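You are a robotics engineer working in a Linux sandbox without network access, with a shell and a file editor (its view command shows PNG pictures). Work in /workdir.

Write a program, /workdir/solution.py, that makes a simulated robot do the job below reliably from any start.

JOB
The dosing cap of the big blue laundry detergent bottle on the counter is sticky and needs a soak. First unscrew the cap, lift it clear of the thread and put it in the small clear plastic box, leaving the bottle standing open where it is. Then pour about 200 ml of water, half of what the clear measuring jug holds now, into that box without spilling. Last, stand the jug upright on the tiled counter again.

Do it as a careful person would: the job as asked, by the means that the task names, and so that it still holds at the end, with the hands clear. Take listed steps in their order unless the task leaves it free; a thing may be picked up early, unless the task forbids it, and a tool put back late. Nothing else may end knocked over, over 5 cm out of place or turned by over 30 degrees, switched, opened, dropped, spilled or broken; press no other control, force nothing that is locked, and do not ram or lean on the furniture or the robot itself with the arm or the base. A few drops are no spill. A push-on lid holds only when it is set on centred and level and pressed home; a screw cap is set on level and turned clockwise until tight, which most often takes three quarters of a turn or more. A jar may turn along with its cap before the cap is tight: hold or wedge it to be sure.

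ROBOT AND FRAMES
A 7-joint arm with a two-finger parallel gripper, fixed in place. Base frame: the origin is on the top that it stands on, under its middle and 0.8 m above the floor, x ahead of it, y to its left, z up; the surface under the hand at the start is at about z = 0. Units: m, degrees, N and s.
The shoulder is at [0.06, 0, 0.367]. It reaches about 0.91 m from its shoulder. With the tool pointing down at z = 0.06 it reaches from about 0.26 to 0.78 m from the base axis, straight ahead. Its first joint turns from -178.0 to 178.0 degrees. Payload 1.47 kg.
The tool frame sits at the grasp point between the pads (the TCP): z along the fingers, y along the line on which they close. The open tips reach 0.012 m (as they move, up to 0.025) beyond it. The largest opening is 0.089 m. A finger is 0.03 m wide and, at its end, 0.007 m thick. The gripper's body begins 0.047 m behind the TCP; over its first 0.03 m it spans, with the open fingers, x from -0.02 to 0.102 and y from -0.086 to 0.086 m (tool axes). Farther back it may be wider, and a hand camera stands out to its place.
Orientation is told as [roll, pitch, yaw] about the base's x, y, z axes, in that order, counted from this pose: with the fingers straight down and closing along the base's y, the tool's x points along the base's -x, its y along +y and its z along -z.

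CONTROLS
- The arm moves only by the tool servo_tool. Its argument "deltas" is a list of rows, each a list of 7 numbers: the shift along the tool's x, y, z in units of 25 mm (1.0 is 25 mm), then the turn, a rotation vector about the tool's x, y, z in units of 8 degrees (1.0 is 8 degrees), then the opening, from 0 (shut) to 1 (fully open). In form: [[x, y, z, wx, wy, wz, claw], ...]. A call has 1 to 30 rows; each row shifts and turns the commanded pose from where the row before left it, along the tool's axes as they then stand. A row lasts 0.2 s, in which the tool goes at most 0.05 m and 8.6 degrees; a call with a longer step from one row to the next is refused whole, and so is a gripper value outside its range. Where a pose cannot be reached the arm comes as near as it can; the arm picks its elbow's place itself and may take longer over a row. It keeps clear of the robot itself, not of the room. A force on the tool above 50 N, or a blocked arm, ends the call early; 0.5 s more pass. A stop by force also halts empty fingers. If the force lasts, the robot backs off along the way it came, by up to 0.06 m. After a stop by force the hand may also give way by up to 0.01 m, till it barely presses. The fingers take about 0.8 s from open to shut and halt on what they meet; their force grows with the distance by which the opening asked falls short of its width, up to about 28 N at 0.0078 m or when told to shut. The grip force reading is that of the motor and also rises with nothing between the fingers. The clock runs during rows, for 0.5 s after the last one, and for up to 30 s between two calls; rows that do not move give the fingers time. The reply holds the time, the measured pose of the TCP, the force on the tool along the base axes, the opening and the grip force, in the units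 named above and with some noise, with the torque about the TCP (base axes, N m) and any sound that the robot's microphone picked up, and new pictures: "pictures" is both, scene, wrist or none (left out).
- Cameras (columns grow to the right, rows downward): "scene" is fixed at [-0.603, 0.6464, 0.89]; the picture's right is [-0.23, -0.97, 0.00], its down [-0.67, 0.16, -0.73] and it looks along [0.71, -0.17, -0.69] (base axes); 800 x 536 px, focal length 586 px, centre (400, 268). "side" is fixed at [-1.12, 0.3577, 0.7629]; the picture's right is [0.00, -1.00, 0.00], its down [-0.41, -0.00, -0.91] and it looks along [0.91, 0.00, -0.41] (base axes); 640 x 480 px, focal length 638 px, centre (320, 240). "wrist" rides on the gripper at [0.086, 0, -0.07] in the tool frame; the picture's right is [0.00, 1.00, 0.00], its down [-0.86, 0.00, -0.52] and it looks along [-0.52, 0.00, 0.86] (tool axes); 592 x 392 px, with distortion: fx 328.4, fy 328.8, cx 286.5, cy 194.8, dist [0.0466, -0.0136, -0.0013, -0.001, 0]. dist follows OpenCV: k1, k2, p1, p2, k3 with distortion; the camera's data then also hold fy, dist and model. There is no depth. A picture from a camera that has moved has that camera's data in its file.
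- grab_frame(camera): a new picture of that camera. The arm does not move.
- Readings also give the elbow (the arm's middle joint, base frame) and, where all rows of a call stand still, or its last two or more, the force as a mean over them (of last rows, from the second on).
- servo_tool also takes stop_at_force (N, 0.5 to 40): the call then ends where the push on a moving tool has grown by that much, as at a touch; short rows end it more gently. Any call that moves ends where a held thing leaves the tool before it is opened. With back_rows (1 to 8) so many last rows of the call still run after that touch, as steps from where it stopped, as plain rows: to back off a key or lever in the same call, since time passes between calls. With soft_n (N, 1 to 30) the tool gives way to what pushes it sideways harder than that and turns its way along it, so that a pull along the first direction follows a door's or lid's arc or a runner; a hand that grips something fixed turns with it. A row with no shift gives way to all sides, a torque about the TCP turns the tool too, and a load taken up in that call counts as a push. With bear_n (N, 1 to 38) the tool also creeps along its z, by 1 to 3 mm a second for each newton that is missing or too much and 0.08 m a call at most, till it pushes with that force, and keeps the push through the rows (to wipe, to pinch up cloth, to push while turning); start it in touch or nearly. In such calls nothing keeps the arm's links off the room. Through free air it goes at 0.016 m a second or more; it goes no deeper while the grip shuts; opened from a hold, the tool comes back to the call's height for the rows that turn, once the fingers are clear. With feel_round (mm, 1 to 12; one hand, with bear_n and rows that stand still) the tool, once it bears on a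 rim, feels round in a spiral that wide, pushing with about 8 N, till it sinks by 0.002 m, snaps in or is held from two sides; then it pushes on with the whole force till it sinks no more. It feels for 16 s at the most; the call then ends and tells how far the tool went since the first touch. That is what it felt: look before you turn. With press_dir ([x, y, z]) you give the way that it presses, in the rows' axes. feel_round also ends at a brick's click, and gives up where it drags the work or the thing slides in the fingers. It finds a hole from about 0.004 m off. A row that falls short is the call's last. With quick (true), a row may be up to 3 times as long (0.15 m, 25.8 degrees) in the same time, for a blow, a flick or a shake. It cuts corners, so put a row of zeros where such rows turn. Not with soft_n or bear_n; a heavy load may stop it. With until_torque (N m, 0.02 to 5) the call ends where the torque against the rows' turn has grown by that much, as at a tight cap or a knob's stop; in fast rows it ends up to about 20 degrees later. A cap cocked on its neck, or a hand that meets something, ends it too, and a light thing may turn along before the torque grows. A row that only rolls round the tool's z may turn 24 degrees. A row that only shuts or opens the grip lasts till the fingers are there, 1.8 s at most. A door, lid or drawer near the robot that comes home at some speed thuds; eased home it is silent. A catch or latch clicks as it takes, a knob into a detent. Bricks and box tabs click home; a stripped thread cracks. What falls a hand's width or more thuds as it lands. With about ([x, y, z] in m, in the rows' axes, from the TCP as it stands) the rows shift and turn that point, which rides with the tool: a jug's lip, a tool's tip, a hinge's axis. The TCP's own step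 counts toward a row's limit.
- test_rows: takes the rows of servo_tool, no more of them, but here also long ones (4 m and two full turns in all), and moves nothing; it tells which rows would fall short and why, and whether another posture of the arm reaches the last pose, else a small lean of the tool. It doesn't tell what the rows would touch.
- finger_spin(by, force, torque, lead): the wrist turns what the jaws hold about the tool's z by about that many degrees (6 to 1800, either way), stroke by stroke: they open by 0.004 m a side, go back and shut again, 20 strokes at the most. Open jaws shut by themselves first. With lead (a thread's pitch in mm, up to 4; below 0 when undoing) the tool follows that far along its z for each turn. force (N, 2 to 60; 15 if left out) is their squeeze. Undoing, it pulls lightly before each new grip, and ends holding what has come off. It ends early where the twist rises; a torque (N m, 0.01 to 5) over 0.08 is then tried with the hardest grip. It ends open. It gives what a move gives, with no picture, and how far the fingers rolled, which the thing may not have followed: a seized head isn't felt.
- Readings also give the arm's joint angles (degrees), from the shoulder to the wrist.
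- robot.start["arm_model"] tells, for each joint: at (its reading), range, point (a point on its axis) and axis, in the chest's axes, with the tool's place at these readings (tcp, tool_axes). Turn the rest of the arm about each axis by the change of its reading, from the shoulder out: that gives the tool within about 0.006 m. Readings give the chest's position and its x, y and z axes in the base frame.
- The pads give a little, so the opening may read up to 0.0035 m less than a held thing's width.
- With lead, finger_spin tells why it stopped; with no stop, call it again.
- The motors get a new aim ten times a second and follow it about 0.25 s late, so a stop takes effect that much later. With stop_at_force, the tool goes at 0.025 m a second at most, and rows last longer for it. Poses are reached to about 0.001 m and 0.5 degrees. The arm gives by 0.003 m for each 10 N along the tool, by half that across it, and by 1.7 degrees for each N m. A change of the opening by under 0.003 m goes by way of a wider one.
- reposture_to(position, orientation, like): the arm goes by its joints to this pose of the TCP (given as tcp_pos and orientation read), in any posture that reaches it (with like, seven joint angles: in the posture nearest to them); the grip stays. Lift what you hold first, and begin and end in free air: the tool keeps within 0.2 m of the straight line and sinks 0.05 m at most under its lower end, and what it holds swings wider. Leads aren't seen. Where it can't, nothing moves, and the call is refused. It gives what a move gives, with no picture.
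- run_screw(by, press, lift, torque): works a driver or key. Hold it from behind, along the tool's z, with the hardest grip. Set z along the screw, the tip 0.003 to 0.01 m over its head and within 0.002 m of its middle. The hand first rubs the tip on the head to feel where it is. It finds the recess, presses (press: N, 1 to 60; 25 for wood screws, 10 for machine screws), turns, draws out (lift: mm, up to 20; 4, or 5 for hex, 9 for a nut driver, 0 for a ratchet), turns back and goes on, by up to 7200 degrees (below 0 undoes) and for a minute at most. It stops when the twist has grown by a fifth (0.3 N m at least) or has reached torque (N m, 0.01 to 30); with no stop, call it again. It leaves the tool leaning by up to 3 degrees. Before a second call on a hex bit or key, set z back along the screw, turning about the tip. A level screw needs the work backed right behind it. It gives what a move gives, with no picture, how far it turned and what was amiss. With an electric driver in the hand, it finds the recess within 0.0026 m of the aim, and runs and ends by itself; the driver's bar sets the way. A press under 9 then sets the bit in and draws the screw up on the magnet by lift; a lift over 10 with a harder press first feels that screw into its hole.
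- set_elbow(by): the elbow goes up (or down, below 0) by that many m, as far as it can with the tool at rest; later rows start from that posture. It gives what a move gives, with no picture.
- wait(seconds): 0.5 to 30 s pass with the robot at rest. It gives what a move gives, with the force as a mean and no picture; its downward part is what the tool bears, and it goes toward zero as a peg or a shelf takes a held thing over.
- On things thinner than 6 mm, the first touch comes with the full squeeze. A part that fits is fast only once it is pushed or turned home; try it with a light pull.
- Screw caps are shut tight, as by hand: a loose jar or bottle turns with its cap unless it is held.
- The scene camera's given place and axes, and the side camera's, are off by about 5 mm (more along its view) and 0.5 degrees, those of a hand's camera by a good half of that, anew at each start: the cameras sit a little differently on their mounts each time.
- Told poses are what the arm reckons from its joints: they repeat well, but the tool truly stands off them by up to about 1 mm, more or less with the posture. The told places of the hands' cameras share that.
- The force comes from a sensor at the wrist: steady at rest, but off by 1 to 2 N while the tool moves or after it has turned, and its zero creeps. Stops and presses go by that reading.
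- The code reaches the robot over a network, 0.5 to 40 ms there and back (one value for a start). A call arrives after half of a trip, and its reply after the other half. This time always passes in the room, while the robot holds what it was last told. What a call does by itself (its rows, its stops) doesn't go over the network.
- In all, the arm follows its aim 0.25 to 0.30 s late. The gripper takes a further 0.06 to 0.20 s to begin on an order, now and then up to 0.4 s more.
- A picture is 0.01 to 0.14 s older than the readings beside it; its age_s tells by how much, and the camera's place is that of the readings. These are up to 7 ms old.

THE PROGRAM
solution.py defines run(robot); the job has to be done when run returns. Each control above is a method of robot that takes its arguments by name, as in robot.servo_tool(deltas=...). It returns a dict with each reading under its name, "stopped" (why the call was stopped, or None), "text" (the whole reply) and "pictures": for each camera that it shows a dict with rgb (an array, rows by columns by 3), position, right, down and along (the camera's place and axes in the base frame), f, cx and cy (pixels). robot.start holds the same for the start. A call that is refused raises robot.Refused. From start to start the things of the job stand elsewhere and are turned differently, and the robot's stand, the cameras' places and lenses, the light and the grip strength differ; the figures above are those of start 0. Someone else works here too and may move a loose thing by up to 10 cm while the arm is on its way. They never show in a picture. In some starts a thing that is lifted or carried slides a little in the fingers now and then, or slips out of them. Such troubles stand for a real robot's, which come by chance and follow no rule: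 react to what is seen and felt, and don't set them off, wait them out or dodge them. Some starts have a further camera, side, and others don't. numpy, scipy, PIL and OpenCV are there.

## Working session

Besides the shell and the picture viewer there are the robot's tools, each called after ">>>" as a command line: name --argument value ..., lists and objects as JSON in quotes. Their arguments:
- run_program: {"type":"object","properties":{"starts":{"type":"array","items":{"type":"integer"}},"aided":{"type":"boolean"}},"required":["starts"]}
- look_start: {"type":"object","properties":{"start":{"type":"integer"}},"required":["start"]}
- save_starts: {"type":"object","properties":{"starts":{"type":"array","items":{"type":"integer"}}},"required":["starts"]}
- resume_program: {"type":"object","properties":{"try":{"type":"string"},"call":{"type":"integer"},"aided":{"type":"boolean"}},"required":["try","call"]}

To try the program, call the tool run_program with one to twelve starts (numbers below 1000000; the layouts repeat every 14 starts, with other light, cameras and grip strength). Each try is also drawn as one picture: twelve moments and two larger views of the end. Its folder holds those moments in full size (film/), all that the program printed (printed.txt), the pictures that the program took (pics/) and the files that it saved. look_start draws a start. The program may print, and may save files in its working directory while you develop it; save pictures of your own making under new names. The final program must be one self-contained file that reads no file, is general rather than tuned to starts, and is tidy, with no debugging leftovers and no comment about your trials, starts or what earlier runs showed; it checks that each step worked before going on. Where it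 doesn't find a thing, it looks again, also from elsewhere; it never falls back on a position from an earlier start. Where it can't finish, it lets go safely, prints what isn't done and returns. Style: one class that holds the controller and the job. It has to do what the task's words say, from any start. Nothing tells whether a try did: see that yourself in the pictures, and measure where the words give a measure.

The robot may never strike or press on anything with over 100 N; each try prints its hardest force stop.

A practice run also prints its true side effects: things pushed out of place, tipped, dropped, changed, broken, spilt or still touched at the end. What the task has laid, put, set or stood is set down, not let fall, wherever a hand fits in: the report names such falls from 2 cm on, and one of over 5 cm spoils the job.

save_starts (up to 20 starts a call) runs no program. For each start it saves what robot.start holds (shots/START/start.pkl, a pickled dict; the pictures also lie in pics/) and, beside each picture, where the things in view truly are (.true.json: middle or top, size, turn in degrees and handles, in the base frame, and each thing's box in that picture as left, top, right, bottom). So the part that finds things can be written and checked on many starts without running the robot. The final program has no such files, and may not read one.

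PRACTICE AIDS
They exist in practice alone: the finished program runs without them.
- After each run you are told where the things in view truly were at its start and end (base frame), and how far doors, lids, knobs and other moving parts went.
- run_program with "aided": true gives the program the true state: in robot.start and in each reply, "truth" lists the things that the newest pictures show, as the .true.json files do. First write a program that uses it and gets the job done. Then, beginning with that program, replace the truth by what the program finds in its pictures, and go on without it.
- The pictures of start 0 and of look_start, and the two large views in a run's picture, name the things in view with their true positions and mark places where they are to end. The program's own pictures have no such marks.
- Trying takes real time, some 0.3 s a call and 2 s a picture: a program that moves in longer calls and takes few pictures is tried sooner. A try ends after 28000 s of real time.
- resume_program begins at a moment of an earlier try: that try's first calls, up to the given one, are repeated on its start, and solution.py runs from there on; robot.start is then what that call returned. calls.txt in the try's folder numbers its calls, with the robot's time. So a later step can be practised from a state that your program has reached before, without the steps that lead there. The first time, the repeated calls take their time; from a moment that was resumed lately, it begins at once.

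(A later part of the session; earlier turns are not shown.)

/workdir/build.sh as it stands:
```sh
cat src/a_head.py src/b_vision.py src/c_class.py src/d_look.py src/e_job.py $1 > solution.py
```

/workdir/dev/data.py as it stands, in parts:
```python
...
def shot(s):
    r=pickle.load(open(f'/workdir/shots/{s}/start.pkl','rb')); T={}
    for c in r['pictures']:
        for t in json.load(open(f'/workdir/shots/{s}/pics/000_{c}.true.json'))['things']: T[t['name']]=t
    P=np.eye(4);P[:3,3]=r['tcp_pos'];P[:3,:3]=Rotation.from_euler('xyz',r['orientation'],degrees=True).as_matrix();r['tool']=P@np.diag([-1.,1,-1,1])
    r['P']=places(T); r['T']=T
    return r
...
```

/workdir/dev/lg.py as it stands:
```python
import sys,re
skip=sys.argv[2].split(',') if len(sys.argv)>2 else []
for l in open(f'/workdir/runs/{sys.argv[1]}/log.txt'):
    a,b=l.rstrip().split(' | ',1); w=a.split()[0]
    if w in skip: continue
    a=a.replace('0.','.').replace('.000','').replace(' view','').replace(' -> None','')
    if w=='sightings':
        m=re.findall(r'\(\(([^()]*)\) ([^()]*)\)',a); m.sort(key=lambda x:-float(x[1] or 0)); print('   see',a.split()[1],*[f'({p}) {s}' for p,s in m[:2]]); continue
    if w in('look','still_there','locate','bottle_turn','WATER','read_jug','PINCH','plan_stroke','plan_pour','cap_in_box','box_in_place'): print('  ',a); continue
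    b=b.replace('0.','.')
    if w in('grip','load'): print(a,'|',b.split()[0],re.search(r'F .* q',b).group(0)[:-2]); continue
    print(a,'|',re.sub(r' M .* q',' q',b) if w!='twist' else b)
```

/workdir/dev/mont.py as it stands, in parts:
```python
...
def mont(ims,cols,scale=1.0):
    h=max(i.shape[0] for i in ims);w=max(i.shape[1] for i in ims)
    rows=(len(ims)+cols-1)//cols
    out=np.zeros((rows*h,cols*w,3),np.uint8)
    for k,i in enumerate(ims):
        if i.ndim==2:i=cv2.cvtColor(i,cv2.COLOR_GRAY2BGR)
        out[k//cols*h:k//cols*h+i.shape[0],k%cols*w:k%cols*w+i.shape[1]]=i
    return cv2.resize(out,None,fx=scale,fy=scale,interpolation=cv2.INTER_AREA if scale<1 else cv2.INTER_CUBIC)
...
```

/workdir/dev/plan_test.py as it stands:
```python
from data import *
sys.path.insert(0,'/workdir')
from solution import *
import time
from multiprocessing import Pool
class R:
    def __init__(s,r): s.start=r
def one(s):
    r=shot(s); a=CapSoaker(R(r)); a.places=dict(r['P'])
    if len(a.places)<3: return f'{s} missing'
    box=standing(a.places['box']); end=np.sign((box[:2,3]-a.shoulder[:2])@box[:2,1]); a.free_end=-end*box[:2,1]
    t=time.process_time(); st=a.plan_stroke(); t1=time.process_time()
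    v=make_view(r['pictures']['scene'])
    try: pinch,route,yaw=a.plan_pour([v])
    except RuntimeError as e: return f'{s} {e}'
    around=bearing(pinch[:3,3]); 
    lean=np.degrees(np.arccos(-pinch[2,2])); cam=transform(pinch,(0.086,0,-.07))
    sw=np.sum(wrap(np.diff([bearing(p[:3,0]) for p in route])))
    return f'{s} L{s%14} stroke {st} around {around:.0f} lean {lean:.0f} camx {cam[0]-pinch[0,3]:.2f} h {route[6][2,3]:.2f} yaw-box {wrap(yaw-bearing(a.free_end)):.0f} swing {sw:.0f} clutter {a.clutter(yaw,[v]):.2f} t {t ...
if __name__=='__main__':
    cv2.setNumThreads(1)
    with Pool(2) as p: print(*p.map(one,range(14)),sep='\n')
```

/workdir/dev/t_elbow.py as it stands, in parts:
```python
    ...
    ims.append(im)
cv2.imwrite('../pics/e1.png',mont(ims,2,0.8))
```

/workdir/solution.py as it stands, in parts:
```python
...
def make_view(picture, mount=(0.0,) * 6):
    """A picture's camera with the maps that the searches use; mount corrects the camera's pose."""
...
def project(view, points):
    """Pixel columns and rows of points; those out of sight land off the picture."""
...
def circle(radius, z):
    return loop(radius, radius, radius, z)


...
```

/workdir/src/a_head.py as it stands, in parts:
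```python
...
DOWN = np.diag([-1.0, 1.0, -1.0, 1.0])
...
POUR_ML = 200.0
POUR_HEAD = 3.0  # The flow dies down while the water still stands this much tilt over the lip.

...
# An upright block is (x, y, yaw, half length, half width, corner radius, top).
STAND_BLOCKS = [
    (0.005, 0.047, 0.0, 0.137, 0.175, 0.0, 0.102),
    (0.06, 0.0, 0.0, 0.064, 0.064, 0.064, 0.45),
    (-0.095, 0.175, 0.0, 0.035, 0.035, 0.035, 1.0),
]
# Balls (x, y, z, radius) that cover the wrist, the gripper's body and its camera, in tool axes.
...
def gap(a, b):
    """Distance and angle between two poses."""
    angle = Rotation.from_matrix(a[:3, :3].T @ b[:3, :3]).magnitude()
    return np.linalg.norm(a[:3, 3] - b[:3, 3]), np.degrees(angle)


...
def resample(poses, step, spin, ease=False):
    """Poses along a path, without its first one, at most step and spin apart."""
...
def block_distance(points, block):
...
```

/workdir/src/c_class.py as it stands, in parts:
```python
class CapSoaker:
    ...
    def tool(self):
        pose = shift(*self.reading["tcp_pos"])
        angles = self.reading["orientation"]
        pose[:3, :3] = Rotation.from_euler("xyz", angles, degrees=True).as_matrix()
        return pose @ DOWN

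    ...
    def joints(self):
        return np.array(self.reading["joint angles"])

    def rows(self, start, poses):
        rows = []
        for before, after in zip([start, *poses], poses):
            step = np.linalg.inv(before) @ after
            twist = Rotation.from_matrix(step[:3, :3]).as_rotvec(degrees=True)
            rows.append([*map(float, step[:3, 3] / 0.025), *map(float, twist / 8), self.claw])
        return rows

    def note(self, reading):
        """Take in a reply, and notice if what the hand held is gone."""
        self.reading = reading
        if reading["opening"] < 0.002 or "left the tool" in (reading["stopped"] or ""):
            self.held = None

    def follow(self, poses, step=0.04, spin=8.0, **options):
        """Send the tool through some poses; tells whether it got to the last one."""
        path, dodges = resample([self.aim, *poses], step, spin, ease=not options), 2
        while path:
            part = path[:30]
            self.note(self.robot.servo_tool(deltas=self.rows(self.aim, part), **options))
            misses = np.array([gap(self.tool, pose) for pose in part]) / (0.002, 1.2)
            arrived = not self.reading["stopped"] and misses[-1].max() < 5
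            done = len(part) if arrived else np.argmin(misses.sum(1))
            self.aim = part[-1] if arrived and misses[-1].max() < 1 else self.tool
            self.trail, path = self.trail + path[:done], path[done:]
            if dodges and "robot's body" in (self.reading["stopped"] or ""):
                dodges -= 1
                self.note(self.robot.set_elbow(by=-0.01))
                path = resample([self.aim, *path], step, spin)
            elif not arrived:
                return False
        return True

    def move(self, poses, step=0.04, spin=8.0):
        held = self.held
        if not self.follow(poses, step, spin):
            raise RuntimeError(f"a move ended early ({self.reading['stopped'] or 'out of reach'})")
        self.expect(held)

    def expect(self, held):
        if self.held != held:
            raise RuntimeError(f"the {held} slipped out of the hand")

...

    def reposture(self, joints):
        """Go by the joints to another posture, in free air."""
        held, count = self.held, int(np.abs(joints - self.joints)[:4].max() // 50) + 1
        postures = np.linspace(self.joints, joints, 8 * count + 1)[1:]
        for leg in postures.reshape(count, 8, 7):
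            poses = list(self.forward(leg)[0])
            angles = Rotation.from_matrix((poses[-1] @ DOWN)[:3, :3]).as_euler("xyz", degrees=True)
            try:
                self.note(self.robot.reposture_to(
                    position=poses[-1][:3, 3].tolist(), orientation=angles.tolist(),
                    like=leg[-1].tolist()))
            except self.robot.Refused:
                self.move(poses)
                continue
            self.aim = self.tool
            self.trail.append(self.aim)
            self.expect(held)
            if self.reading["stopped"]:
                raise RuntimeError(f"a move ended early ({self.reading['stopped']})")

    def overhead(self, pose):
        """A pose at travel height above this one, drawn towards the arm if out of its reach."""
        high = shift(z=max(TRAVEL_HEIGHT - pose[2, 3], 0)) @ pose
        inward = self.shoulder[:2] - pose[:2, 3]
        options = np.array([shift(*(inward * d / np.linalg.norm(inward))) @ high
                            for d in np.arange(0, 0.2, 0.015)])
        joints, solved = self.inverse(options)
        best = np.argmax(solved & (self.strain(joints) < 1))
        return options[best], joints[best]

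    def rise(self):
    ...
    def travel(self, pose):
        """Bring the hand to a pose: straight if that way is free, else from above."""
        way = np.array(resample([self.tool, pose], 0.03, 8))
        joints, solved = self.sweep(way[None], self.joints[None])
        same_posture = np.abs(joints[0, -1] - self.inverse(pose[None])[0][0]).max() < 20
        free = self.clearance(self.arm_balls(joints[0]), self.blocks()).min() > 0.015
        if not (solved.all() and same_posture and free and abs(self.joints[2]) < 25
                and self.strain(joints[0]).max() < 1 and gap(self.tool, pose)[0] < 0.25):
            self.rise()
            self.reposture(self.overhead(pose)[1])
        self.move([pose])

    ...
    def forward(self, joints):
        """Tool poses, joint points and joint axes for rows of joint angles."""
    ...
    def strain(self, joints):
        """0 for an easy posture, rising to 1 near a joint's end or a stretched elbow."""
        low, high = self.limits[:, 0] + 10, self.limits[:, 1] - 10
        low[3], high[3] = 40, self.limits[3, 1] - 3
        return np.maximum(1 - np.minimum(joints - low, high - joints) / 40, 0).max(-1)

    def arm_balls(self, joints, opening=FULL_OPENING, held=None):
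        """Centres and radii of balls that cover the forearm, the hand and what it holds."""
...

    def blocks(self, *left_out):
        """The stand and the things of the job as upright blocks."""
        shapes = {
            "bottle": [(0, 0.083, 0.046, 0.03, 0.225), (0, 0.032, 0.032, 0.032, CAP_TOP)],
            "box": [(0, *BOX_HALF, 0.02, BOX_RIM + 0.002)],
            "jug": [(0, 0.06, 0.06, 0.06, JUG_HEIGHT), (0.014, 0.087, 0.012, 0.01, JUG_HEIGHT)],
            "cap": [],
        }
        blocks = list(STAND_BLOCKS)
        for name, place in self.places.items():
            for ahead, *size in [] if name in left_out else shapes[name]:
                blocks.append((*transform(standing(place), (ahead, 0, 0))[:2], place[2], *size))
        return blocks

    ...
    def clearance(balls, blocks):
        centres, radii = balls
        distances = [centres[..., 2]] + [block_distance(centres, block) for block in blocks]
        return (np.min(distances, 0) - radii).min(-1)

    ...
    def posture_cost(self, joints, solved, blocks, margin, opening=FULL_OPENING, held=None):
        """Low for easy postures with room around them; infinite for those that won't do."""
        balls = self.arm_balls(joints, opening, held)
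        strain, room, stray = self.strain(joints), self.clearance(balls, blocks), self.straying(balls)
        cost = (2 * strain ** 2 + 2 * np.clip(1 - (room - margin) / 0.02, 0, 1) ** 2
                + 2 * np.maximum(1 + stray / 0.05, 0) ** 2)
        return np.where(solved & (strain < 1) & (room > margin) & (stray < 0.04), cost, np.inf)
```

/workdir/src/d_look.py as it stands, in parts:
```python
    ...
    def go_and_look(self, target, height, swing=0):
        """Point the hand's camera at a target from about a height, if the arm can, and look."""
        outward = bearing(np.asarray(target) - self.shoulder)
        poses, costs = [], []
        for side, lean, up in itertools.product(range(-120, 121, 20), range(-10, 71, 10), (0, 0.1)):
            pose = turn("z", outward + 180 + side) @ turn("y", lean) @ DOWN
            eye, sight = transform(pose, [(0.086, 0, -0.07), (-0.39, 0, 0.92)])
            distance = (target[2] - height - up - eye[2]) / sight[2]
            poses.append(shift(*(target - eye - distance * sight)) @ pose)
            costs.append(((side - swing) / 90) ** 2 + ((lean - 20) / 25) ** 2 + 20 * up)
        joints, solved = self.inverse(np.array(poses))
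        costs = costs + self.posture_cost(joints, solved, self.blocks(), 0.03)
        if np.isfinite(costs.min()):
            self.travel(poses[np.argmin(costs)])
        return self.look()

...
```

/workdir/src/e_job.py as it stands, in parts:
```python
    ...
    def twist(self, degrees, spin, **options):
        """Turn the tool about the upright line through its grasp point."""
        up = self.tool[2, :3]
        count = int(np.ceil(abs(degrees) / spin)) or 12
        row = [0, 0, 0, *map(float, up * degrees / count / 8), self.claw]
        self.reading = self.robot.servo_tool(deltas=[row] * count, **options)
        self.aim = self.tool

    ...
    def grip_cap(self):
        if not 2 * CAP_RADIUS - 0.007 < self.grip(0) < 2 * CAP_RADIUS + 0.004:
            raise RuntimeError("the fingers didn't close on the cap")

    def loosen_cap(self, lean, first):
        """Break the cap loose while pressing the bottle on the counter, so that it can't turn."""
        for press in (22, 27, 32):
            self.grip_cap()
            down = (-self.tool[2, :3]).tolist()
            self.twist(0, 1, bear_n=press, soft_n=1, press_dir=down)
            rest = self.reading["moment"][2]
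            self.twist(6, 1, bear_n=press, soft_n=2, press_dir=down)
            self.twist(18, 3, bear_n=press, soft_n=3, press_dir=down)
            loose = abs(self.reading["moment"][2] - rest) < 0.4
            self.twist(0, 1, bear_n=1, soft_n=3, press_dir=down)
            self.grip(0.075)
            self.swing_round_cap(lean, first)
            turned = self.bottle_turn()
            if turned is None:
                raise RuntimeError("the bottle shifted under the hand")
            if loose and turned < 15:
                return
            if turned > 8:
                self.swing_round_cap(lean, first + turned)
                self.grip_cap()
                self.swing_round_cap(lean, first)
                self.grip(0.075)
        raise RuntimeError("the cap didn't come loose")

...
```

```bash
cd /workdir && sed -i "s/a=a.replace('0.','.').replace('.000','')/a=re.sub(r'(?<=\\\\d)\\\\.000','',a); a=re.sub(r'(?<!\\\\d)0\\\\.','.',a)/; s/b=b.replace('0.','.')/b=re.sub(r'(?<!\\\\d)0\\\\.','.',b)/" dev/lg.py && python - <<'E'
def sub(f,a,b):
    s=open(f).read(); assert s.count(a)==1,(f,a,s.count(a)); open(f,'w').write(s.replace(a,b))
f='src/c_class.py'
s=open(f).read()
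i=s.index('    def follow('); j=s.index('    def move(')
s=s[:i]+'''    def follow(self, poses, step=0.04, spin=8.0, **options):
        """Send the tool through some poses; tells whether it got to the last one."""
        path, retries = resample([self.aim, *poses], step, spin, ease=not options), 2
        while path:
            part = path[:30]
            self.note(self.robot.servo_tool(deltas=self.rows(self.aim, part), **options))
            stopped = self.reading["stopped"] or ""
            misses = np.array([gap(self.tool, pose) for pose in part]) / (0.002, 1.2)
            arrived = not stopped and misses[-1].max() < 5
            astray = arrived and retries and self.claw > 0 and misses[-1].max() > 1
            done = len(part) if arrived and not astray else np.argmin(misses.sum(1))
            self.aim = part[-1] if done == len(part) else self.tool
            self.trail, path = self.trail + path[:done], path[done:]
            if retries and "robot's body" in stopped:
                self.note(self.robot.set_elbow(by=-0.01))
            elif not arrived:
                return False
            if done < len(part):
                path, retries = resample([self.aim, *path], step, spin), retries - 1
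        return True

'''+s[j:]
i=s.index('    def reposture('); j=s.index('    def overhead(')
s=s[:i]+'''    def reposture(self, joints):
        """Go by the joints to another posture, drawing the elbow in where it passes the post."""
        stops = [self.joints, joints]
        if self.elbow_room(np.linspace(*stops, 20)).min() < 0.02:
            tuck = np.array([0, 1, 0, -1, 0, 0, 0])
            stops[1:1] = [stop + tuck * (np.clip(stop[1], -25, 10) - stop[1]) for stop in stops]
        for start, end in zip(stops, stops[1:]):
            count = int(np.abs(end - start)[:4].max() // 50) + 1
            if np.abs(end - start).max() > 1:
                for leg in np.linspace(start, end, 8 * count + 1)[1:].reshape(count, 8, 7):
                    self.go_by_joints(leg)

    def go_by_joints(self, leg):
        """Next to the post this takes rows instead, since those keep the arm clear of it."""
        held, poses = self.held, list(self.forward(leg)[0])
        if self.elbow_room(leg).min() < 0.02:
            return self.move(poses)
        angles = Rotation.from_matrix((poses[-1] @ DOWN)[:3, :3]).as_euler("xyz", degrees=True)
        try:
            self.note(self.robot.reposture_to(position=poses[-1][:3, 3].tolist(),
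                                              orientation=angles.tolist(), like=leg[-1].tolist()))
        except self.robot.Refused:
            return self.move(poses)
        self.aim = self.tool
        self.trail.append(self.aim)
        self.expect(held)
        if self.reading["stopped"]:
            raise RuntimeError(f"a move ended early ({self.reading['stopped']})")

'''+s[j:]
open(f,'w').write(s)
sub(f,'''        free = self.clearance(self.arm_balls(joints[0]), self.blocks()).min() > 0.015
''','''        room = self.elbow_room(joints[0])
        free = (self.clearance(self.arm_balls(joints[0]), self.blocks()).min() > 0.015
                and room.min() > min(0.02, room[0], room[-1]) - 0.01)
''')
sub(f,'''    def blocks(self, *left_out):''','''    def elbow_room(self, joints):
        """The gap between the stand's post and the arm round its elbow."""
        _, points, axes = self.forward(joints.reshape(-1, 7))
        upper, elbow, wrist, across = points[:, 2], points[:, 3], points[:, 4], axes[:, 3]
        spots = np.array([0.3 * self.shoulder + 0.7 * upper, upper, elbow + 0.04 * across,
                          elbow - 0.07 * across, 0.7 * elbow + 0.3 * wrist - 0.06 * across])
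        return (block_distance(spots, POST).min(0) - 0.055).reshape(joints.shape[:-1])

    def blocks(self, *left_out):''')
sub(f,'''                + 2 * np.maximum(1 + stray / 0.05, 0) ** 2)''','''                + 2 * np.maximum(1 + stray / 0.05, 0) ** 2
                + 2 * np.clip(0.7 - self.elbow_room(joints) / 0.05, 0, 1.5) ** 2)''')
sub('src/a_head.py','''STAND_BLOCKS = [
    (0.005, 0.047, 0.0, 0.137, 0.175, 0.0, 0.102),
    (0.06, 0.0, 0.0, 0.064, 0.064, 0.064, 0.45),
    (-0.095, 0.175, 0.0, 0.035, 0.035, 0.035, 1.0),
]''','''PLATE = (0.005, 0.047, 0.0, 0.137, 0.175, 0.0, 0.102)
COLUMN = (0.06, 0.0, 0.0, 0.064, 0.064, 0.064, 0.45)
POST = (-0.095, 0.175, 0.0, 0.035, 0.035, 0.035, 1.0)''')
sub(f,'blocks = list(STAND_BLOCKS)','blocks = [PLATE, COLUMN, POST]')
sub('src/d_look.py','range(-10, 71, 10)','range(-20, 71, 10)')
E
cat > dev/ed.py <<'E'
def sub(f,a,b):
    f='/workdir/src/'+f; s=open(f).read(); assert s.count(a)==1,(f,a,s.count(a)); open(f,'w').write(s.replace(a,b))
def between(f,a,b,new):
    f='/workdir/src/'+f; s=open(f).read(); i=s.index(a); j=s.index(b,i) if b else len(s); open(f,'w').write(s[:i]+new+s[j:])
E
sh build.sh src/z_log.py; cd dev; sed -i 's/stroke {st}/stroke {list(map(int,st))}/' plan_test.py; OMP_NUM_THREADS=1 python plan_test.py
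cat > t_post.py <<'E'
from data import *
sys.path.insert(0,'/workdir')
from solution import *
ims=[]
for s in range(14):
    r=shot(s)
    c='side'
    v=make_view(r['pictures'][c]); im=r['pictures'][c]['rgb'][:,:,::-1].copy()
    for z in np.arange(.1,1,.1): cv2.circle(im,tuple(map(int,project(v,np.array([-.095,.175,z])))),4,(0,255,0),-1)
    cv2.putText(im,str(s),(300,30),0,1,(0,0,255),2)
    ims.append(im)
cv2.imwrite('../pics/e1.png',mont(ims,4,0.55))
E
python t_post.py
```

```text
0 L0 stroke [20, -39, 39] around 90 lean 25 camx -0.05 h 0.11 yaw-box -12 swing -102 clutter 0.00 t 0.5 3.1
1 L1 stroke [0, -105, 105] around -90 lean 25 camx -0.05 h 0.11 yaw-box -42 swing 30 clutter 0.00 t 0.3 1.8
2 L2 stroke [60, -33, 33] around 90 lean 25 camx -0.05 h 0.11 yaw-box -12 swing -179 clutter 0.00 t 0.5 3.5
3 L3 stroke [0, -105, 105] around 90 lean 25 camx -0.05 h 0.11 yaw-box 33 swing 42 clutter 0.00 t 0.3 2.4
4 L4 stroke [0, -105, 105] around 90 lean 13 camx -0.07 h 0.11 yaw-box -42 swing -138 clutter 0.00 t 0.3 2.2
5 L5 stroke [0, -105, 105] around 90 lean 4 camx -0.09 h 0.14 yaw-box 108 swing 192 clutter 0.00 t 0.2 1.8
6 L6 stroke [0, -105, 105] around -90 lean 25 camx -0.05 h 0.11 yaw-box -117 swing 43 clutter 0.00 t 0.3 2.4
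7 L7 stroke [0, -105, 105] around 70 lean 25 camx -0.04 h 0.11 yaw-box 93 swing -64 clutter 0.00 t 0.3 1.7
8 L8 stroke [0, -105, 105] around 70 lean 25 camx -0.04 h 0.11 yaw-box 63 swing 80 clutter 0.00 t 0.2 2.8
9 L9 stroke [0, -105, 105] around 90 lean 25 camx -0.05 h 0.11 yaw-box 48 swing 42 clutter 0.00 t 0.2 2.3
10 L10 stroke [20, -60, 60] around 70 lean 25 camx -0.04 h 0.33 yaw-box -12 swing -231 clutter 0.00 t 0.4 3.9
11 L11 stroke [0, -105, 105] around 105 lean 25 camx -0.05 h 0.11 yaw-box 78 swing 9 clutter 0.00 t 0.2 1.5
12 L12 stroke [0, -105, 105] around 70 lean 13 camx -0.06 h 0.11 yaw-box 18 swing -61 clutter 0.00 t 0.2 1.5
13 L13 stroke [0, -105, 105] around 90 lean 4 camx -0.09 h 0.11 yaw-box -102 swing -159 clutter 0.00 t 0.2 1.5
```

View /workdir/pics/e1.png

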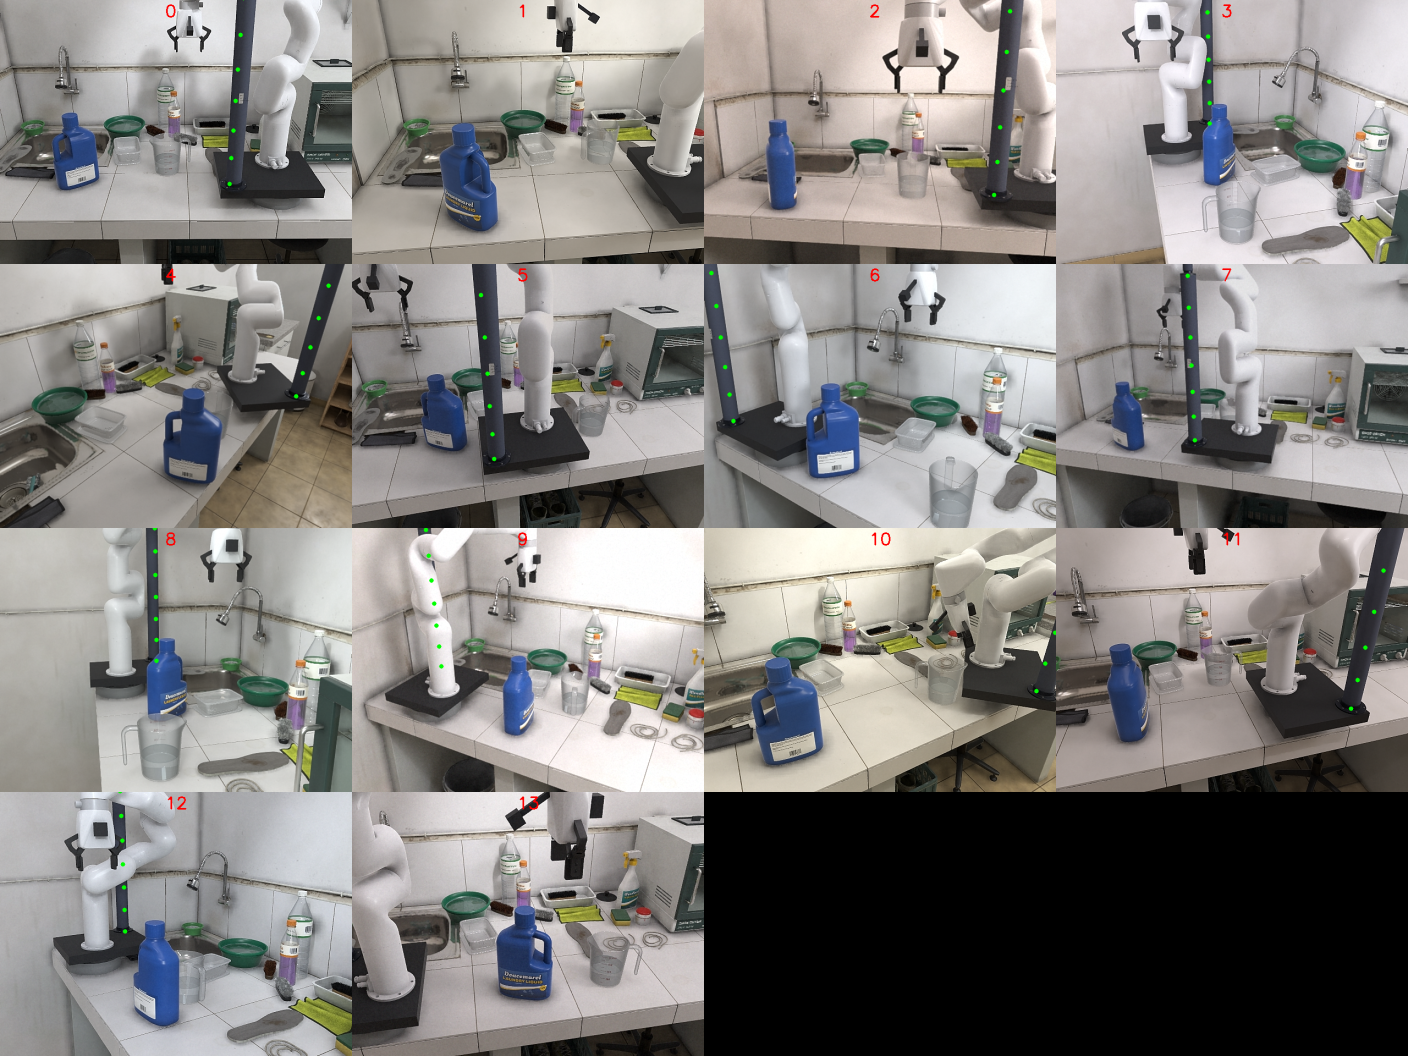

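>>> run_program --starts '[0,6,2,5,10]'

```text
start 0: the program ran to its end; ended at 216 s after 109 calls; force stops 0; side effects: none; picture: runs/019_start0/film.png
truly, at the start (base frame, m): laundry detergent middle [0.08, 0.755, 0.142], turned 124.0 degrees; lid middle [0.08, 0.755, 0.267], turned 124.0 degrees; clear plastic box middle [0.297, 0.586, 0.03], turned -78.0 degrees; measuring jug middle [0.169, 0.389, 0.073], turned -78.0 degrees; tiled counter top [0.24, 0.25, 0.0], turned -90.0 degrees; bottle cap middle [0.504, 0.376, 0.229], turned -140.0 degrees; bottle cap middle [0.592, 0.417, 0.319], turned -125.0 degrees; shoe soap bottle middle [0.504, 0.376, 0.117], turned -140.0 degrees
truly, at the end (base frame, m): laundry detergent middle [0.081, 0.757, 0.142], turned 127.0 degrees; lid middle [0.316, 0.596, 0.028], turned 98.0 degrees; clear plastic box middle [0.298, 0.587, 0.03], turned -78.0 degrees; measuring jug middle [0.17, 0.389, 0.073], turned -77.0 degrees; tiled counter top [0.24, 0.25, 0.0], turned -90.0 degrees; bottle cap middle [0.504, 0.376, 0.229], turned -140.0 degrees; bottle cap middle [0.592, 0.417, 0.319], turned -125.0 degrees; right insole heel middle [0.131, 0.181, 0.003], turned to 0.0 degrees (shut -75.0, open 75.0); right insole middle [0.237, 0.186, 0.005], turned 2.0 degrees
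truly, parts that move: spray head turns from -25 (shut) to 30 (open) degrees: 0 at the start, 0 to 0 on the way, 0 at the end; tap gooseneck turns from -20 (shut) to 15 (open) degrees: 0 at the start, 0 to 0 on the way, 0 at the end; right insole toe turns from -75 (shut) to 75 (open) degrees: -0 at the start, -0 to -0 on the way, -0 at the end; tap lever turns from 0 (shut) to 90 (open) degrees: 0 at the start, 0 to 0 on the way, 0 at the end; right insole heel turns from -75 (shut) to 75 (open) degrees: 0 at the start, 0 to 0 on the way, 0 at the end
Done: the cap soaks in about 199 ml and the jug stands again.

start 6: the program ran to its end; ended at 26 s after 15 calls; force stops 0; side effects: pressed on wall left with the arm or base; picture: runs/019_start6/film.png
truly, at the start (base frame, m): laundry detergent middle [0.012, -0.219, 0.142], turned 144.0 degrees; lid middle [0.012, -0.219, 0.267], turned 144.0 degrees; clear plastic box middle [0.347, -0.314, 0.03], turned -78.0 degrees; measuring jug middle [0.036, -0.62, 0.073], turned 32.0 degrees; tiled counter top [0.29, -0.65, 0.0], turned -90.0 degrees; spray head middle [0.469, -0.017, 0.305], turned to 0.0 degrees (shut -25.0, open 30.0); bottle cap middle [0.554, -0.524, 0.229], turned -140.0 degrees; bottle cap middle [0.642, -0.483, 0.319], turned -125.0 degrees; tap gooseneck middle [0.566, -0.006, 0.404], turned to 0.0 degrees (shut -20.0, open 15.0)
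truly, at the end (base frame, m): laundry detergent middle [0.012, -0.219, 0.142], turned 144.0 degrees; lid middle [0.012, -0.219, 0.267], turned 144.0 degrees; clear plastic box middle [0.347, -0.314, 0.03], turned -78.0 degrees; measuring jug middle [0.036, -0.62, 0.073], turned 32.0 degrees; tiled counter top [0.29, -0.65, 0.0], turned -90.0 degrees
truly, parts that move: spray head turns from -25 (shut) to 30 (open) degrees: 0 at the start, 0 to 0 on the way, 0 at the end; tap gooseneck turns from -20 (shut) to 15 (open) degrees: 0 at the start, 0 to 0 on the way, 0 at the end; spray switch turns from 0 (shut) to 22 (open) degrees: -0 at the start, -0 to -0 on the way, -0 at the end
Stopped: a move ended early (the arm was blocked (forearm on something outside); the commanded pose is now the measured one). Not done: unscrew the cap, put the cap in the box, pour the water, stand the jug on the counter.

start 2: the program ran to its end; ended at 238 s after 125 calls; force stops 0; side effects: none; picture: runs/019_start2/film.png
truly, at the start (base frame, m): laundry detergent middle [0.008, 0.861, 0.142], turned 26.0 degrees; lid middle [0.008, 0.861, 0.267], turned 26.0 degrees; clear plastic box middle [0.347, 0.586, 0.03], turned -78.0 degrees; measuring jug middle [0.121, 0.406, 0.073], turned -1.0 degrees; tiled counter top [0.29, 0.25, 0.0], turned -90.0 degrees
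truly, at the end (base frame, m): laundry detergent middle [0.008, 0.861, 0.142], turned 28.0 degrees; lid middle [0.368, 0.577, 0.028], turned -1.0 degrees; clear plastic box middle [0.347, 0.587, 0.03], turned -78.0 degrees; measuring jug middle [0.107, 0.405, 0.073], turned -11.0 degrees; tiled counter top [0.29, 0.25, 0.0], turned -90.0 degrees
truly, parts that move: spray head turns from -25 (shut) to 30 (open) degrees: 0 at the start, 0 to 0 on the way, 0 at the end; tap gooseneck turns from -20 (shut) to 15 (open) degrees: 0 at the start, 0 to 0 on the way, 0 at the end; left insole heel turns from -75 (shut) to 75 (open) degrees: -2.6 at the start, -2.6 to -2.6 on the way, -2.6 at the end; right insole toe turns from -75 (shut) to 75 (open) degrees: -0 at the start, -0 to -0 on the way, -0 at the end; tap lever turns from 0 (shut) to 90 (open) degrees: 0 at the start, 0 to 0 on the way, 0 at the end; right insole heel turns from -75 (shut) to 75 (open) degrees: 0 at the start, 0 to 0 on the way, 0 at the end
Done: the cap soaks in about 208 ml and the jug stands again.

start 5: the program ran to its end; ended at 256 s after 122 calls; force stops 0; side effects: none; picture: runs/019_start5/film.png
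truly, at the start (base frame, m): laundry detergent middle [0.133, 0.345, 0.142], turned 59.0 degrees; lid middle [0.133, 0.345, 0.267], turned 59.0 degrees; clear plastic box middle [0.347, 0.186, 0.03], turned -78.0 degrees; measuring jug middle [0.089, -0.228, 0.073], turned 108.0 degrees; tiled counter top [0.29, -0.15, 0.0], turned -90.0 degrees; spray switch middle [0.449, 0.487, 0.325], turned to -0.0 degrees (shut 0.0, open 22.0); spray head middle [0.469, 0.483, 0.305], turned to 0.0 degrees (shut -25.0, open 30.0); tap gooseneck middle [0.567, 0.494, 0.404], turned to 0.0 degrees (shut -20.0, open 15.0)
truly, at the end (base frame, m): laundry detergent middle [0.134, 0.344, 0.142], turned 62.0 degrees; lid middle [0.367, 0.191, 0.028], turned -128.0 degrees; clear plastic box middle [0.348, 0.186, 0.03], turned -78.0 degrees; measuring jug middle [0.087, -0.231, 0.073], turned 110.0 degrees; tiled counter top [0.29, -0.15, 0.0], turned -90.0 degrees; right insole heel middle [0.181, -0.219, 0.003], turned to 0.0 degrees (shut -75.0, open 75.0); shoelace middle [0.233, -0.341, 0.002]
truly, parts that move: spray switch turns from 0 (shut) to 22 (open) degrees: -0 at the start, -0 to -0 on the way, -0 at the end; spray head turns from -25 (shut) to 30 (open) degrees: 0 at the start, 0 to 0 on the way, 0 at the end; tap gooseneck turns from -20 (shut) to 15 (open) degrees: 0 at the start, 0 to 0 on the way, 0 at the end; tap spout turns from -70 (shut) to 70 (open) degrees: 0 at the start, 0 to 0 on the way, 0 at the end; tile cleaner bottle trigger turns from 0 (shut) to 20 (open) degrees: -0 at the start, -0 to -0 on the way, -0 at the end; tap lever turns from 0 (shut) to 90 (open) degrees: 0 at the start, 0 to 0 on the way, 0 at the end; right insole toe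 turns from -75 (shut) to 75 (open) degrees: -0 at the start, -0 to -0 on the way, -0 at the end; right insole heel turns from -75 (shut) to 75 (open) degrees: 0 at the start, 0 to 0 on the way, 0 at the end
Done: the cap soaks in about 215 ml and the jug stands again.

start 10: the program ran to its end; ended at 279 s after 128 calls; force stops 0; side effects: none; picture: runs/019_start10/film.png
truly, at the start (base frame, m): laundry detergent middle [0.581, 0.513, 0.142], turned 39.0 degrees; lid middle [0.581, 0.513, 0.267], turned 39.0 degrees; clear plastic box middle [0.66, 0.169, 0.03], turned -123.0 degrees; measuring jug middle [0.217, 0.141, 0.073], turned 6.0 degrees; tiled counter top [0.382, -0.028, 0.0], turned -135.0 degrees; right insole heel middle [0.256, 0.0, 0.003], turned to 0.0 degrees (shut -75.0, open 75.0); shoelace middle [0.207, -0.123, 0.002]; right insole middle [0.334, -0.072, 0.005], turned -43.0 degrees; shoelace middle [0.104, -0.224, 0.002]; right insole toe middle [0.408, -0.135, 0.002], turned to -0.0 degrees (shut -75.0, open 75.0); sponge middle [0.272, -0.293, 0.016]; dial middle [0.191, -0.332, 0.048], turned to 0.0 degrees (shut 0.0, open 355.0); kitchen timer middle [0.191, -0.332, 0.017], turned -145.0 degrees; yellow-green cloth middle [0.444, -0.243, 0.007], its own corners [[0.466, -0.126, 0.001], [0.324, -0.253, 0.001], [0.424, -0.358, 0.001], [0.563, -0.225, 0.005]], 70% lying open; tile cleaner bottle trigger middle [0.312, -0.391, 0.225], turned to -0.0 degrees (shut 0.0, open 20.0)
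truly, at the end (base frame, m): laundry detergent middle [0.582, 0.515, 0.142], turned 42.0 degrees; lid middle [0.677, 0.159, 0.028], turned 40.0 degrees; clear plastic box middle [0.66, 0.169, 0.03], turned -123.0 degrees; measuring jug middle [0.219, 0.142, 0.073], turned 9.0 degrees; tiled counter top [0.382, -0.028, 0.0], turned -135.0 degrees; right insole heel middle [0.256, 0.0, 0.003], turned to 0.0 degrees (shut -75.0, open 75.0); right insole middle [0.334, -0.072, 0.005], turned -43.0 degrees
truly, parts that move: right insole heel turns from -75 (shut) to 75 (open) degrees: 0 at the start, 0 to 0 on the way, 0 at the end; right insole toe turns from -75 (shut) to 75 (open) degrees: -0 at the start, -0 to -0 on the way, -0 at the end; dial turns from 0 (shut) to 355 (open) degrees: 0 at the start, 0 to 0 on the way, 0 at the end; tile cleaner bottle trigger turns from 0 (shut) to 20 (open) degrees: -0 at the start, -0 to -0 on the way, -0 at the end; spray head turns from -25 (shut) to 30 (open) degrees: 0 at the start, 0 to 0 on the way, 0 at the end; tap gooseneck turns from -20 (shut) to 15 (open) degrees: 0 at the start, 0 to 0 on the way, 0 at the end; tap lever turns from 0 (shut) to 90 (open) degrees: 0 at the start, 0 to 0 on the way, 0 at the end
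Done: the cap soaks in about 206 ml and the jug stands again.
```

```bash
cd /workdir && python dev/lg.py 019_start6 look,sightings; cat runs/019_start6/calls.txt | tail -8; python dev/lg.py 019_start10 look,sightings,follow,grip,still_there | cut -c1-150
```

```text
grip .089 -> .089 | 9.0 F .1 -.1 -.3 M .01 .01 .0 op .0888 .0
follow (T(.384 -.345 .460)) .040 8 -> True | 13.4 .3844 -.3445 .4603 o .1 10.2 133.1 F -1.4 3.4 .0 q -29 -10 -16 108 -3 71 3
   locate box ->
grip .114 -> .089 | 24.2 F -.8 1.9 .0 M -.26 -.11 .05 op .0888 .0
follow (T(.021 -.175 .568)) .020 -> True | 26.0 .0211 -.1744 .5666 o .3 20.8 77.2 F -.9 2.2 .0 q -100 -65 0 126 -2 98 2
8 13.4 s servo_tool
9 13.4 s grab_frame
10 16.9 s reposture_to
11 18.3 s reposture_to
12 20.4 s reposture_to
13 23.4 s reposture_to
14 24.2 s servo_tool
15 26.0 s servo_tool
reposture (15.832 5.508 0 95.252 .008 59.240 .002) | 13.7 .625 .1607 .4596 o .1 19.9 -164.2 F .0 -.2 .4 q 11 6 5 95 -1 59 1
   locate box ->
reposture (44.788 10.096 0 94.373 .008 45.526 .003) | 18.1 .5174 .4527 .4602 o .2 30.2 -135.3 F -.1 .7 .6 q 44 10 1 94 -1 45 0
   locate bottle ->
reposture (46.982 -58.121 0 140.312 .008 87.801 .005) | 24.1 .2138 .1645 .4601 o .1 10.1 -132.8 F -.5 .4 -.2 q 46 -58 1 140 1 88 -1
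   locate jug ->
   plan_stroke -> (20 -60 60)
reposture (44.617 26.908 0 75.617 .008 57.469 .002) | 30.9 .5485 .482 .3991 o -.1 19.5 -135.2 F -.5 1.0 .3 q 44 27 1 75 0 58 0
   bottle_turn -> -2
twist 0 1 (bear_n 22) (soft_n 1) (press_dir (-.339 -.003 .941)) | 45.4 .581 .514 .2757 o .1 19.8 164.5 F .2 -1.0 21.7 M .07 -.07 .24 op .057 28.2 q 56
twist 6 1 (bear_n 22) (soft_n 2) (press_dir (-.339 -.003 .941)) | 47.1 .5806 .5141 .2759 o .0 19.8 168.8 F -.1 .4 22.8 M .03 -.12 -.66 op .057 27.4 q 
twist 18 3 (bear_n 22) (soft_n 3) (press_dir (-.339 -.003 .941)) | 48.9 .5809 .514 .276 o -.1 19.7 -172.7 F -.2 .3 21.8 M -.16 .0 -.3 op .0567 27.2 q 
twist 0 1 (bear_n 1) (soft_n 3) (press_dir (-.339 -.003 .941)) | 51.8 .5809 .5141 .2761 o -.1 19.6 -172.3 F .6 1.0 2.7 M .14 -.14 .09 op .0567 27.1 q 
   bottle_turn -> -2
twist 0 1 (bear_n 27) (soft_n 1) (press_dir (-.342 -.003 .940)) | 60.6 .581 .5141 .2753 o .0 20.2 164.7 F -.3 -.5 27.0 M -.08 -.1 -.01 op .0567 27.6 q
twist 6 1 (bear_n 27) (soft_n 2) (press_dir (-.342 -.003 .940)) | 62.4 .581 .5141 .2753 o .0 20.4 170.3 F .7 .7 26.3 M -.13 -.01 -.18 op .0567 28.1 q 
twist 18 3 (bear_n 27) (soft_n 3) (press_dir (-.342 -.003 .940)) | 64.2 .5811 .5143 .2755 o .0 20.4 -171.6 F -2.7 -2.6 27.4 M .12 -.19 -.12 op .0567 2
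twist 0 1 (bear_n 1) (soft_n 3) (press_dir (-.342 -.003 .940)) | 67.1 .5809 .5142 .2757 o .1 20.5 -171.5 F 2.7 3.3 1.0 M .06 -.13 -.06 op .0567 27.3 q
   bottle_turn -> 0
reposture (4.596 11.566 0 95.248 17.902 61.847 -59.308) | 109.9 .6403 .1031 .4002 o -.2 20.1 -122.9 F .6 -.3 .4 q 4 12 1 95 18 62 -59
   locate box .280 ->
   cap_in_box -> (-.002 -.021)
   cap_in_box -> (-.002 -.021)
reposture (44.668 11.193 0 92.946 .008 45.856 .003) | 129.7 .5214 .457 .4596 o .2 29.8 -135.2 F .0 .5 .2 q 44 12 0 92 0 46 0
   locate bottle ->
reposture (44.493 -52.444 0 145.442 .008 86.996 .004) | 134.9 .2189 .1554 .4001 o .0 .2 -135.7 F .1 -.2 -.1 q 44 -53 0 146 0 87 0
   locate jug .280 ->
   WATER (401.365 .048)
   read_jug -> 401.365
   plan_pour (view) -> (T(.019 .053 .123) (T(.573 .250 .110)) 135)
reposture (30.248 -25.423 0 128.972 15.140 96.793 -134.287) | 154.0 .2522 .1888 .4007 o -4.5 25.0 -17.5 F -.6 .3 -1.1 q 31 -25 0 129 15 97 -134
load -> .030 | 163.0 F .0 -.2 -.1 M .03 -.01 -.02 op .0336 .0
load -> 5.520 | 170.7 F .0 -.3 -5.6 M .34 -.08 -.02 op .0073 27.7
   PINCH .391 (1.439 .911 4.041) (.039 .080 1.399) tilt .633
   box_in_place -> True
   PINCH .293 (.068 -.496 -3.983) (-.879 .077 1.472) tilt 44.934
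load -> 3.450 | 204.1 F 2.1 -2.6 -3.3 M -.08 .2 -.06 op .0073 27.1
load 3 -> 2.570 | 215.3 F 2.3 -2.8 -2.4 M -.07 .14 -.08 op .0077 27.6
   PINCH .353 (-.160 -.431 -2.465) (-.360 .396 1.427) tilt 61.728
load 5 -> 1.890 | 225.0 F 2.4 -2.6 -1.8 M -.08 .14 -.06 op .0077 27.6
   PINCH .387 (-1.054 .192 .448) (-.315 .047 1.005) tilt 65.062
   PINCH .357 (-1.019 -.040 .569) (-.157 -.085 .138) tilt 45.427
   locate jug .280 ->
reposture (4.150 -33.858 0 136.065 19.156 100.998 -140.120) | 273.4 .261 .0993 .4002 o -.2 29.7 -35.9 F .1 -.1 .7 q 6 -34 -1 136 18 101 -139
   WATER (195.633 .043)
   read_jug -> 195.633
```

```bash
cd /workdir/dev && python - <<'E'
from ed import *
sub('c_class.py','''        """0 for an easy posture, rising to 1 near a joint's end or a stretched elbow."""
        low, high = self.limits[:, 0] + 10, self.limits[:, 1] - 10
        low[3], high[3] = 40, self.limits[3, 1] - 3''','''        """0 for an easy posture; 1 near a joint's end, stretched out or leaning far back."""
        low, high = self.limits[:, 0] + 10, self.limits[:, 1] - 10
        low[1], low[3], high[3] = -56, 40, self.limits[3, 1] - 3''')
sub('c_class.py','''        """A pose at travel height above this one, drawn towards the arm if out of its reach."""''','''        """A pose at travel height above this one, or as near to that as the arm reaches."""''')
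sub('c_class.py','''for d in np.arange(0, 0.2, 0.015)])''','''for d in sorted(np.arange(-6, 14) * 0.015, key=abs)])''')
sub('e_job.py','''            self.grip_cap()
            down = (-self.tool[2, :3]).tolist()
            self.twist(0, 1, bear_n=press, soft_n=1, press_dir=down)
            rest = self.reading["moment"][2]
''','''            rest, down = self.reading["moment"][2], (-self.tool[2, :3]).tolist()
            self.grip_cap()
            self.twist(0, 1, bear_n=press, soft_n=1, press_dir=down)
''')
sub('a_head.py','POUR_HEAD = 3.0','POUR_HEAD = 2.7')
E
cd ..; sh build.sh src/z_log.py; cd dev;  OMP_NUM_THREADS=1 python plan_test.py
```

```text
0 L0 stroke [20, -39, 39] around 90 lean 25 camx -0.05 h 0.11 yaw-box -12 swing -102 clutter 0.00 t 0.6 2.9
1 L1 stroke [0, -105, 105] around -90 lean 25 camx -0.05 h 0.11 yaw-box -42 swing 30 clutter 0.00 t 0.3 1.8
2 L2 stroke [60, -33, 33] around 90 lean 25 camx -0.05 h 0.11 yaw-box -12 swing -179 clutter 0.00 t 0.6 3.8
3 L3 stroke [0, -105, 105] around 90 lean 25 camx -0.05 h 0.11 yaw-box 33 swing 42 clutter 0.00 t 0.3 2.3
4 L4 stroke [0, -105, 105] around 90 lean 13 camx -0.07 h 0.11 yaw-box -42 swing -138 clutter 0.00 t 0.3 2.2
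5 L5 stroke [0, -105, 105] around 90 lean 4 camx -0.09 h 0.14 yaw-box 108 swing 192 clutter 0.00 t 0.2 1.8
6 L6 stroke [0, -105, 105] around -90 lean 25 camx -0.05 h 0.11 yaw-box -117 swing 43 clutter 0.00 t 0.3 2.4
7 L7 stroke [0, -105, 105] around 70 lean 25 camx -0.04 h 0.11 yaw-box 93 swing -64 clutter 0.00 t 0.3 1.9
8 L8 stroke [0, -105, 105] around 70 lean 25 camx -0.04 h 0.11 yaw-box 63 swing 80 clutter 0.00 t 0.2 2.7
9 L9 stroke [0, -105, 105] around 90 lean 25 camx -0.05 h 0.11 yaw-box 48 swing 42 clutter 0.00 t 0.2 2.2
10 L10 stroke [20, -60, 60] around 70 lean 25 camx -0.04 h 0.33 yaw-box -12 swing -231 clutter 0.00 t 0.5 4.7
11 L11 stroke [0, -105, 105] around 105 lean 25 camx -0.05 h 0.11 yaw-box 78 swing 9 clutter 0.00 t 0.2 1.6
12 L12 stroke [0, -105, 105] around 70 lean 13 camx -0.06 h 0.11 yaw-box 18 swing -61 clutter 0.00 t 0.2 1.5
13 L13 stroke [0, -105, 105] around 90 lean 4 camx -0.09 h 0.11 yaw-box -102 swing -159 clutter 0.00 t 0.2 1.6
```

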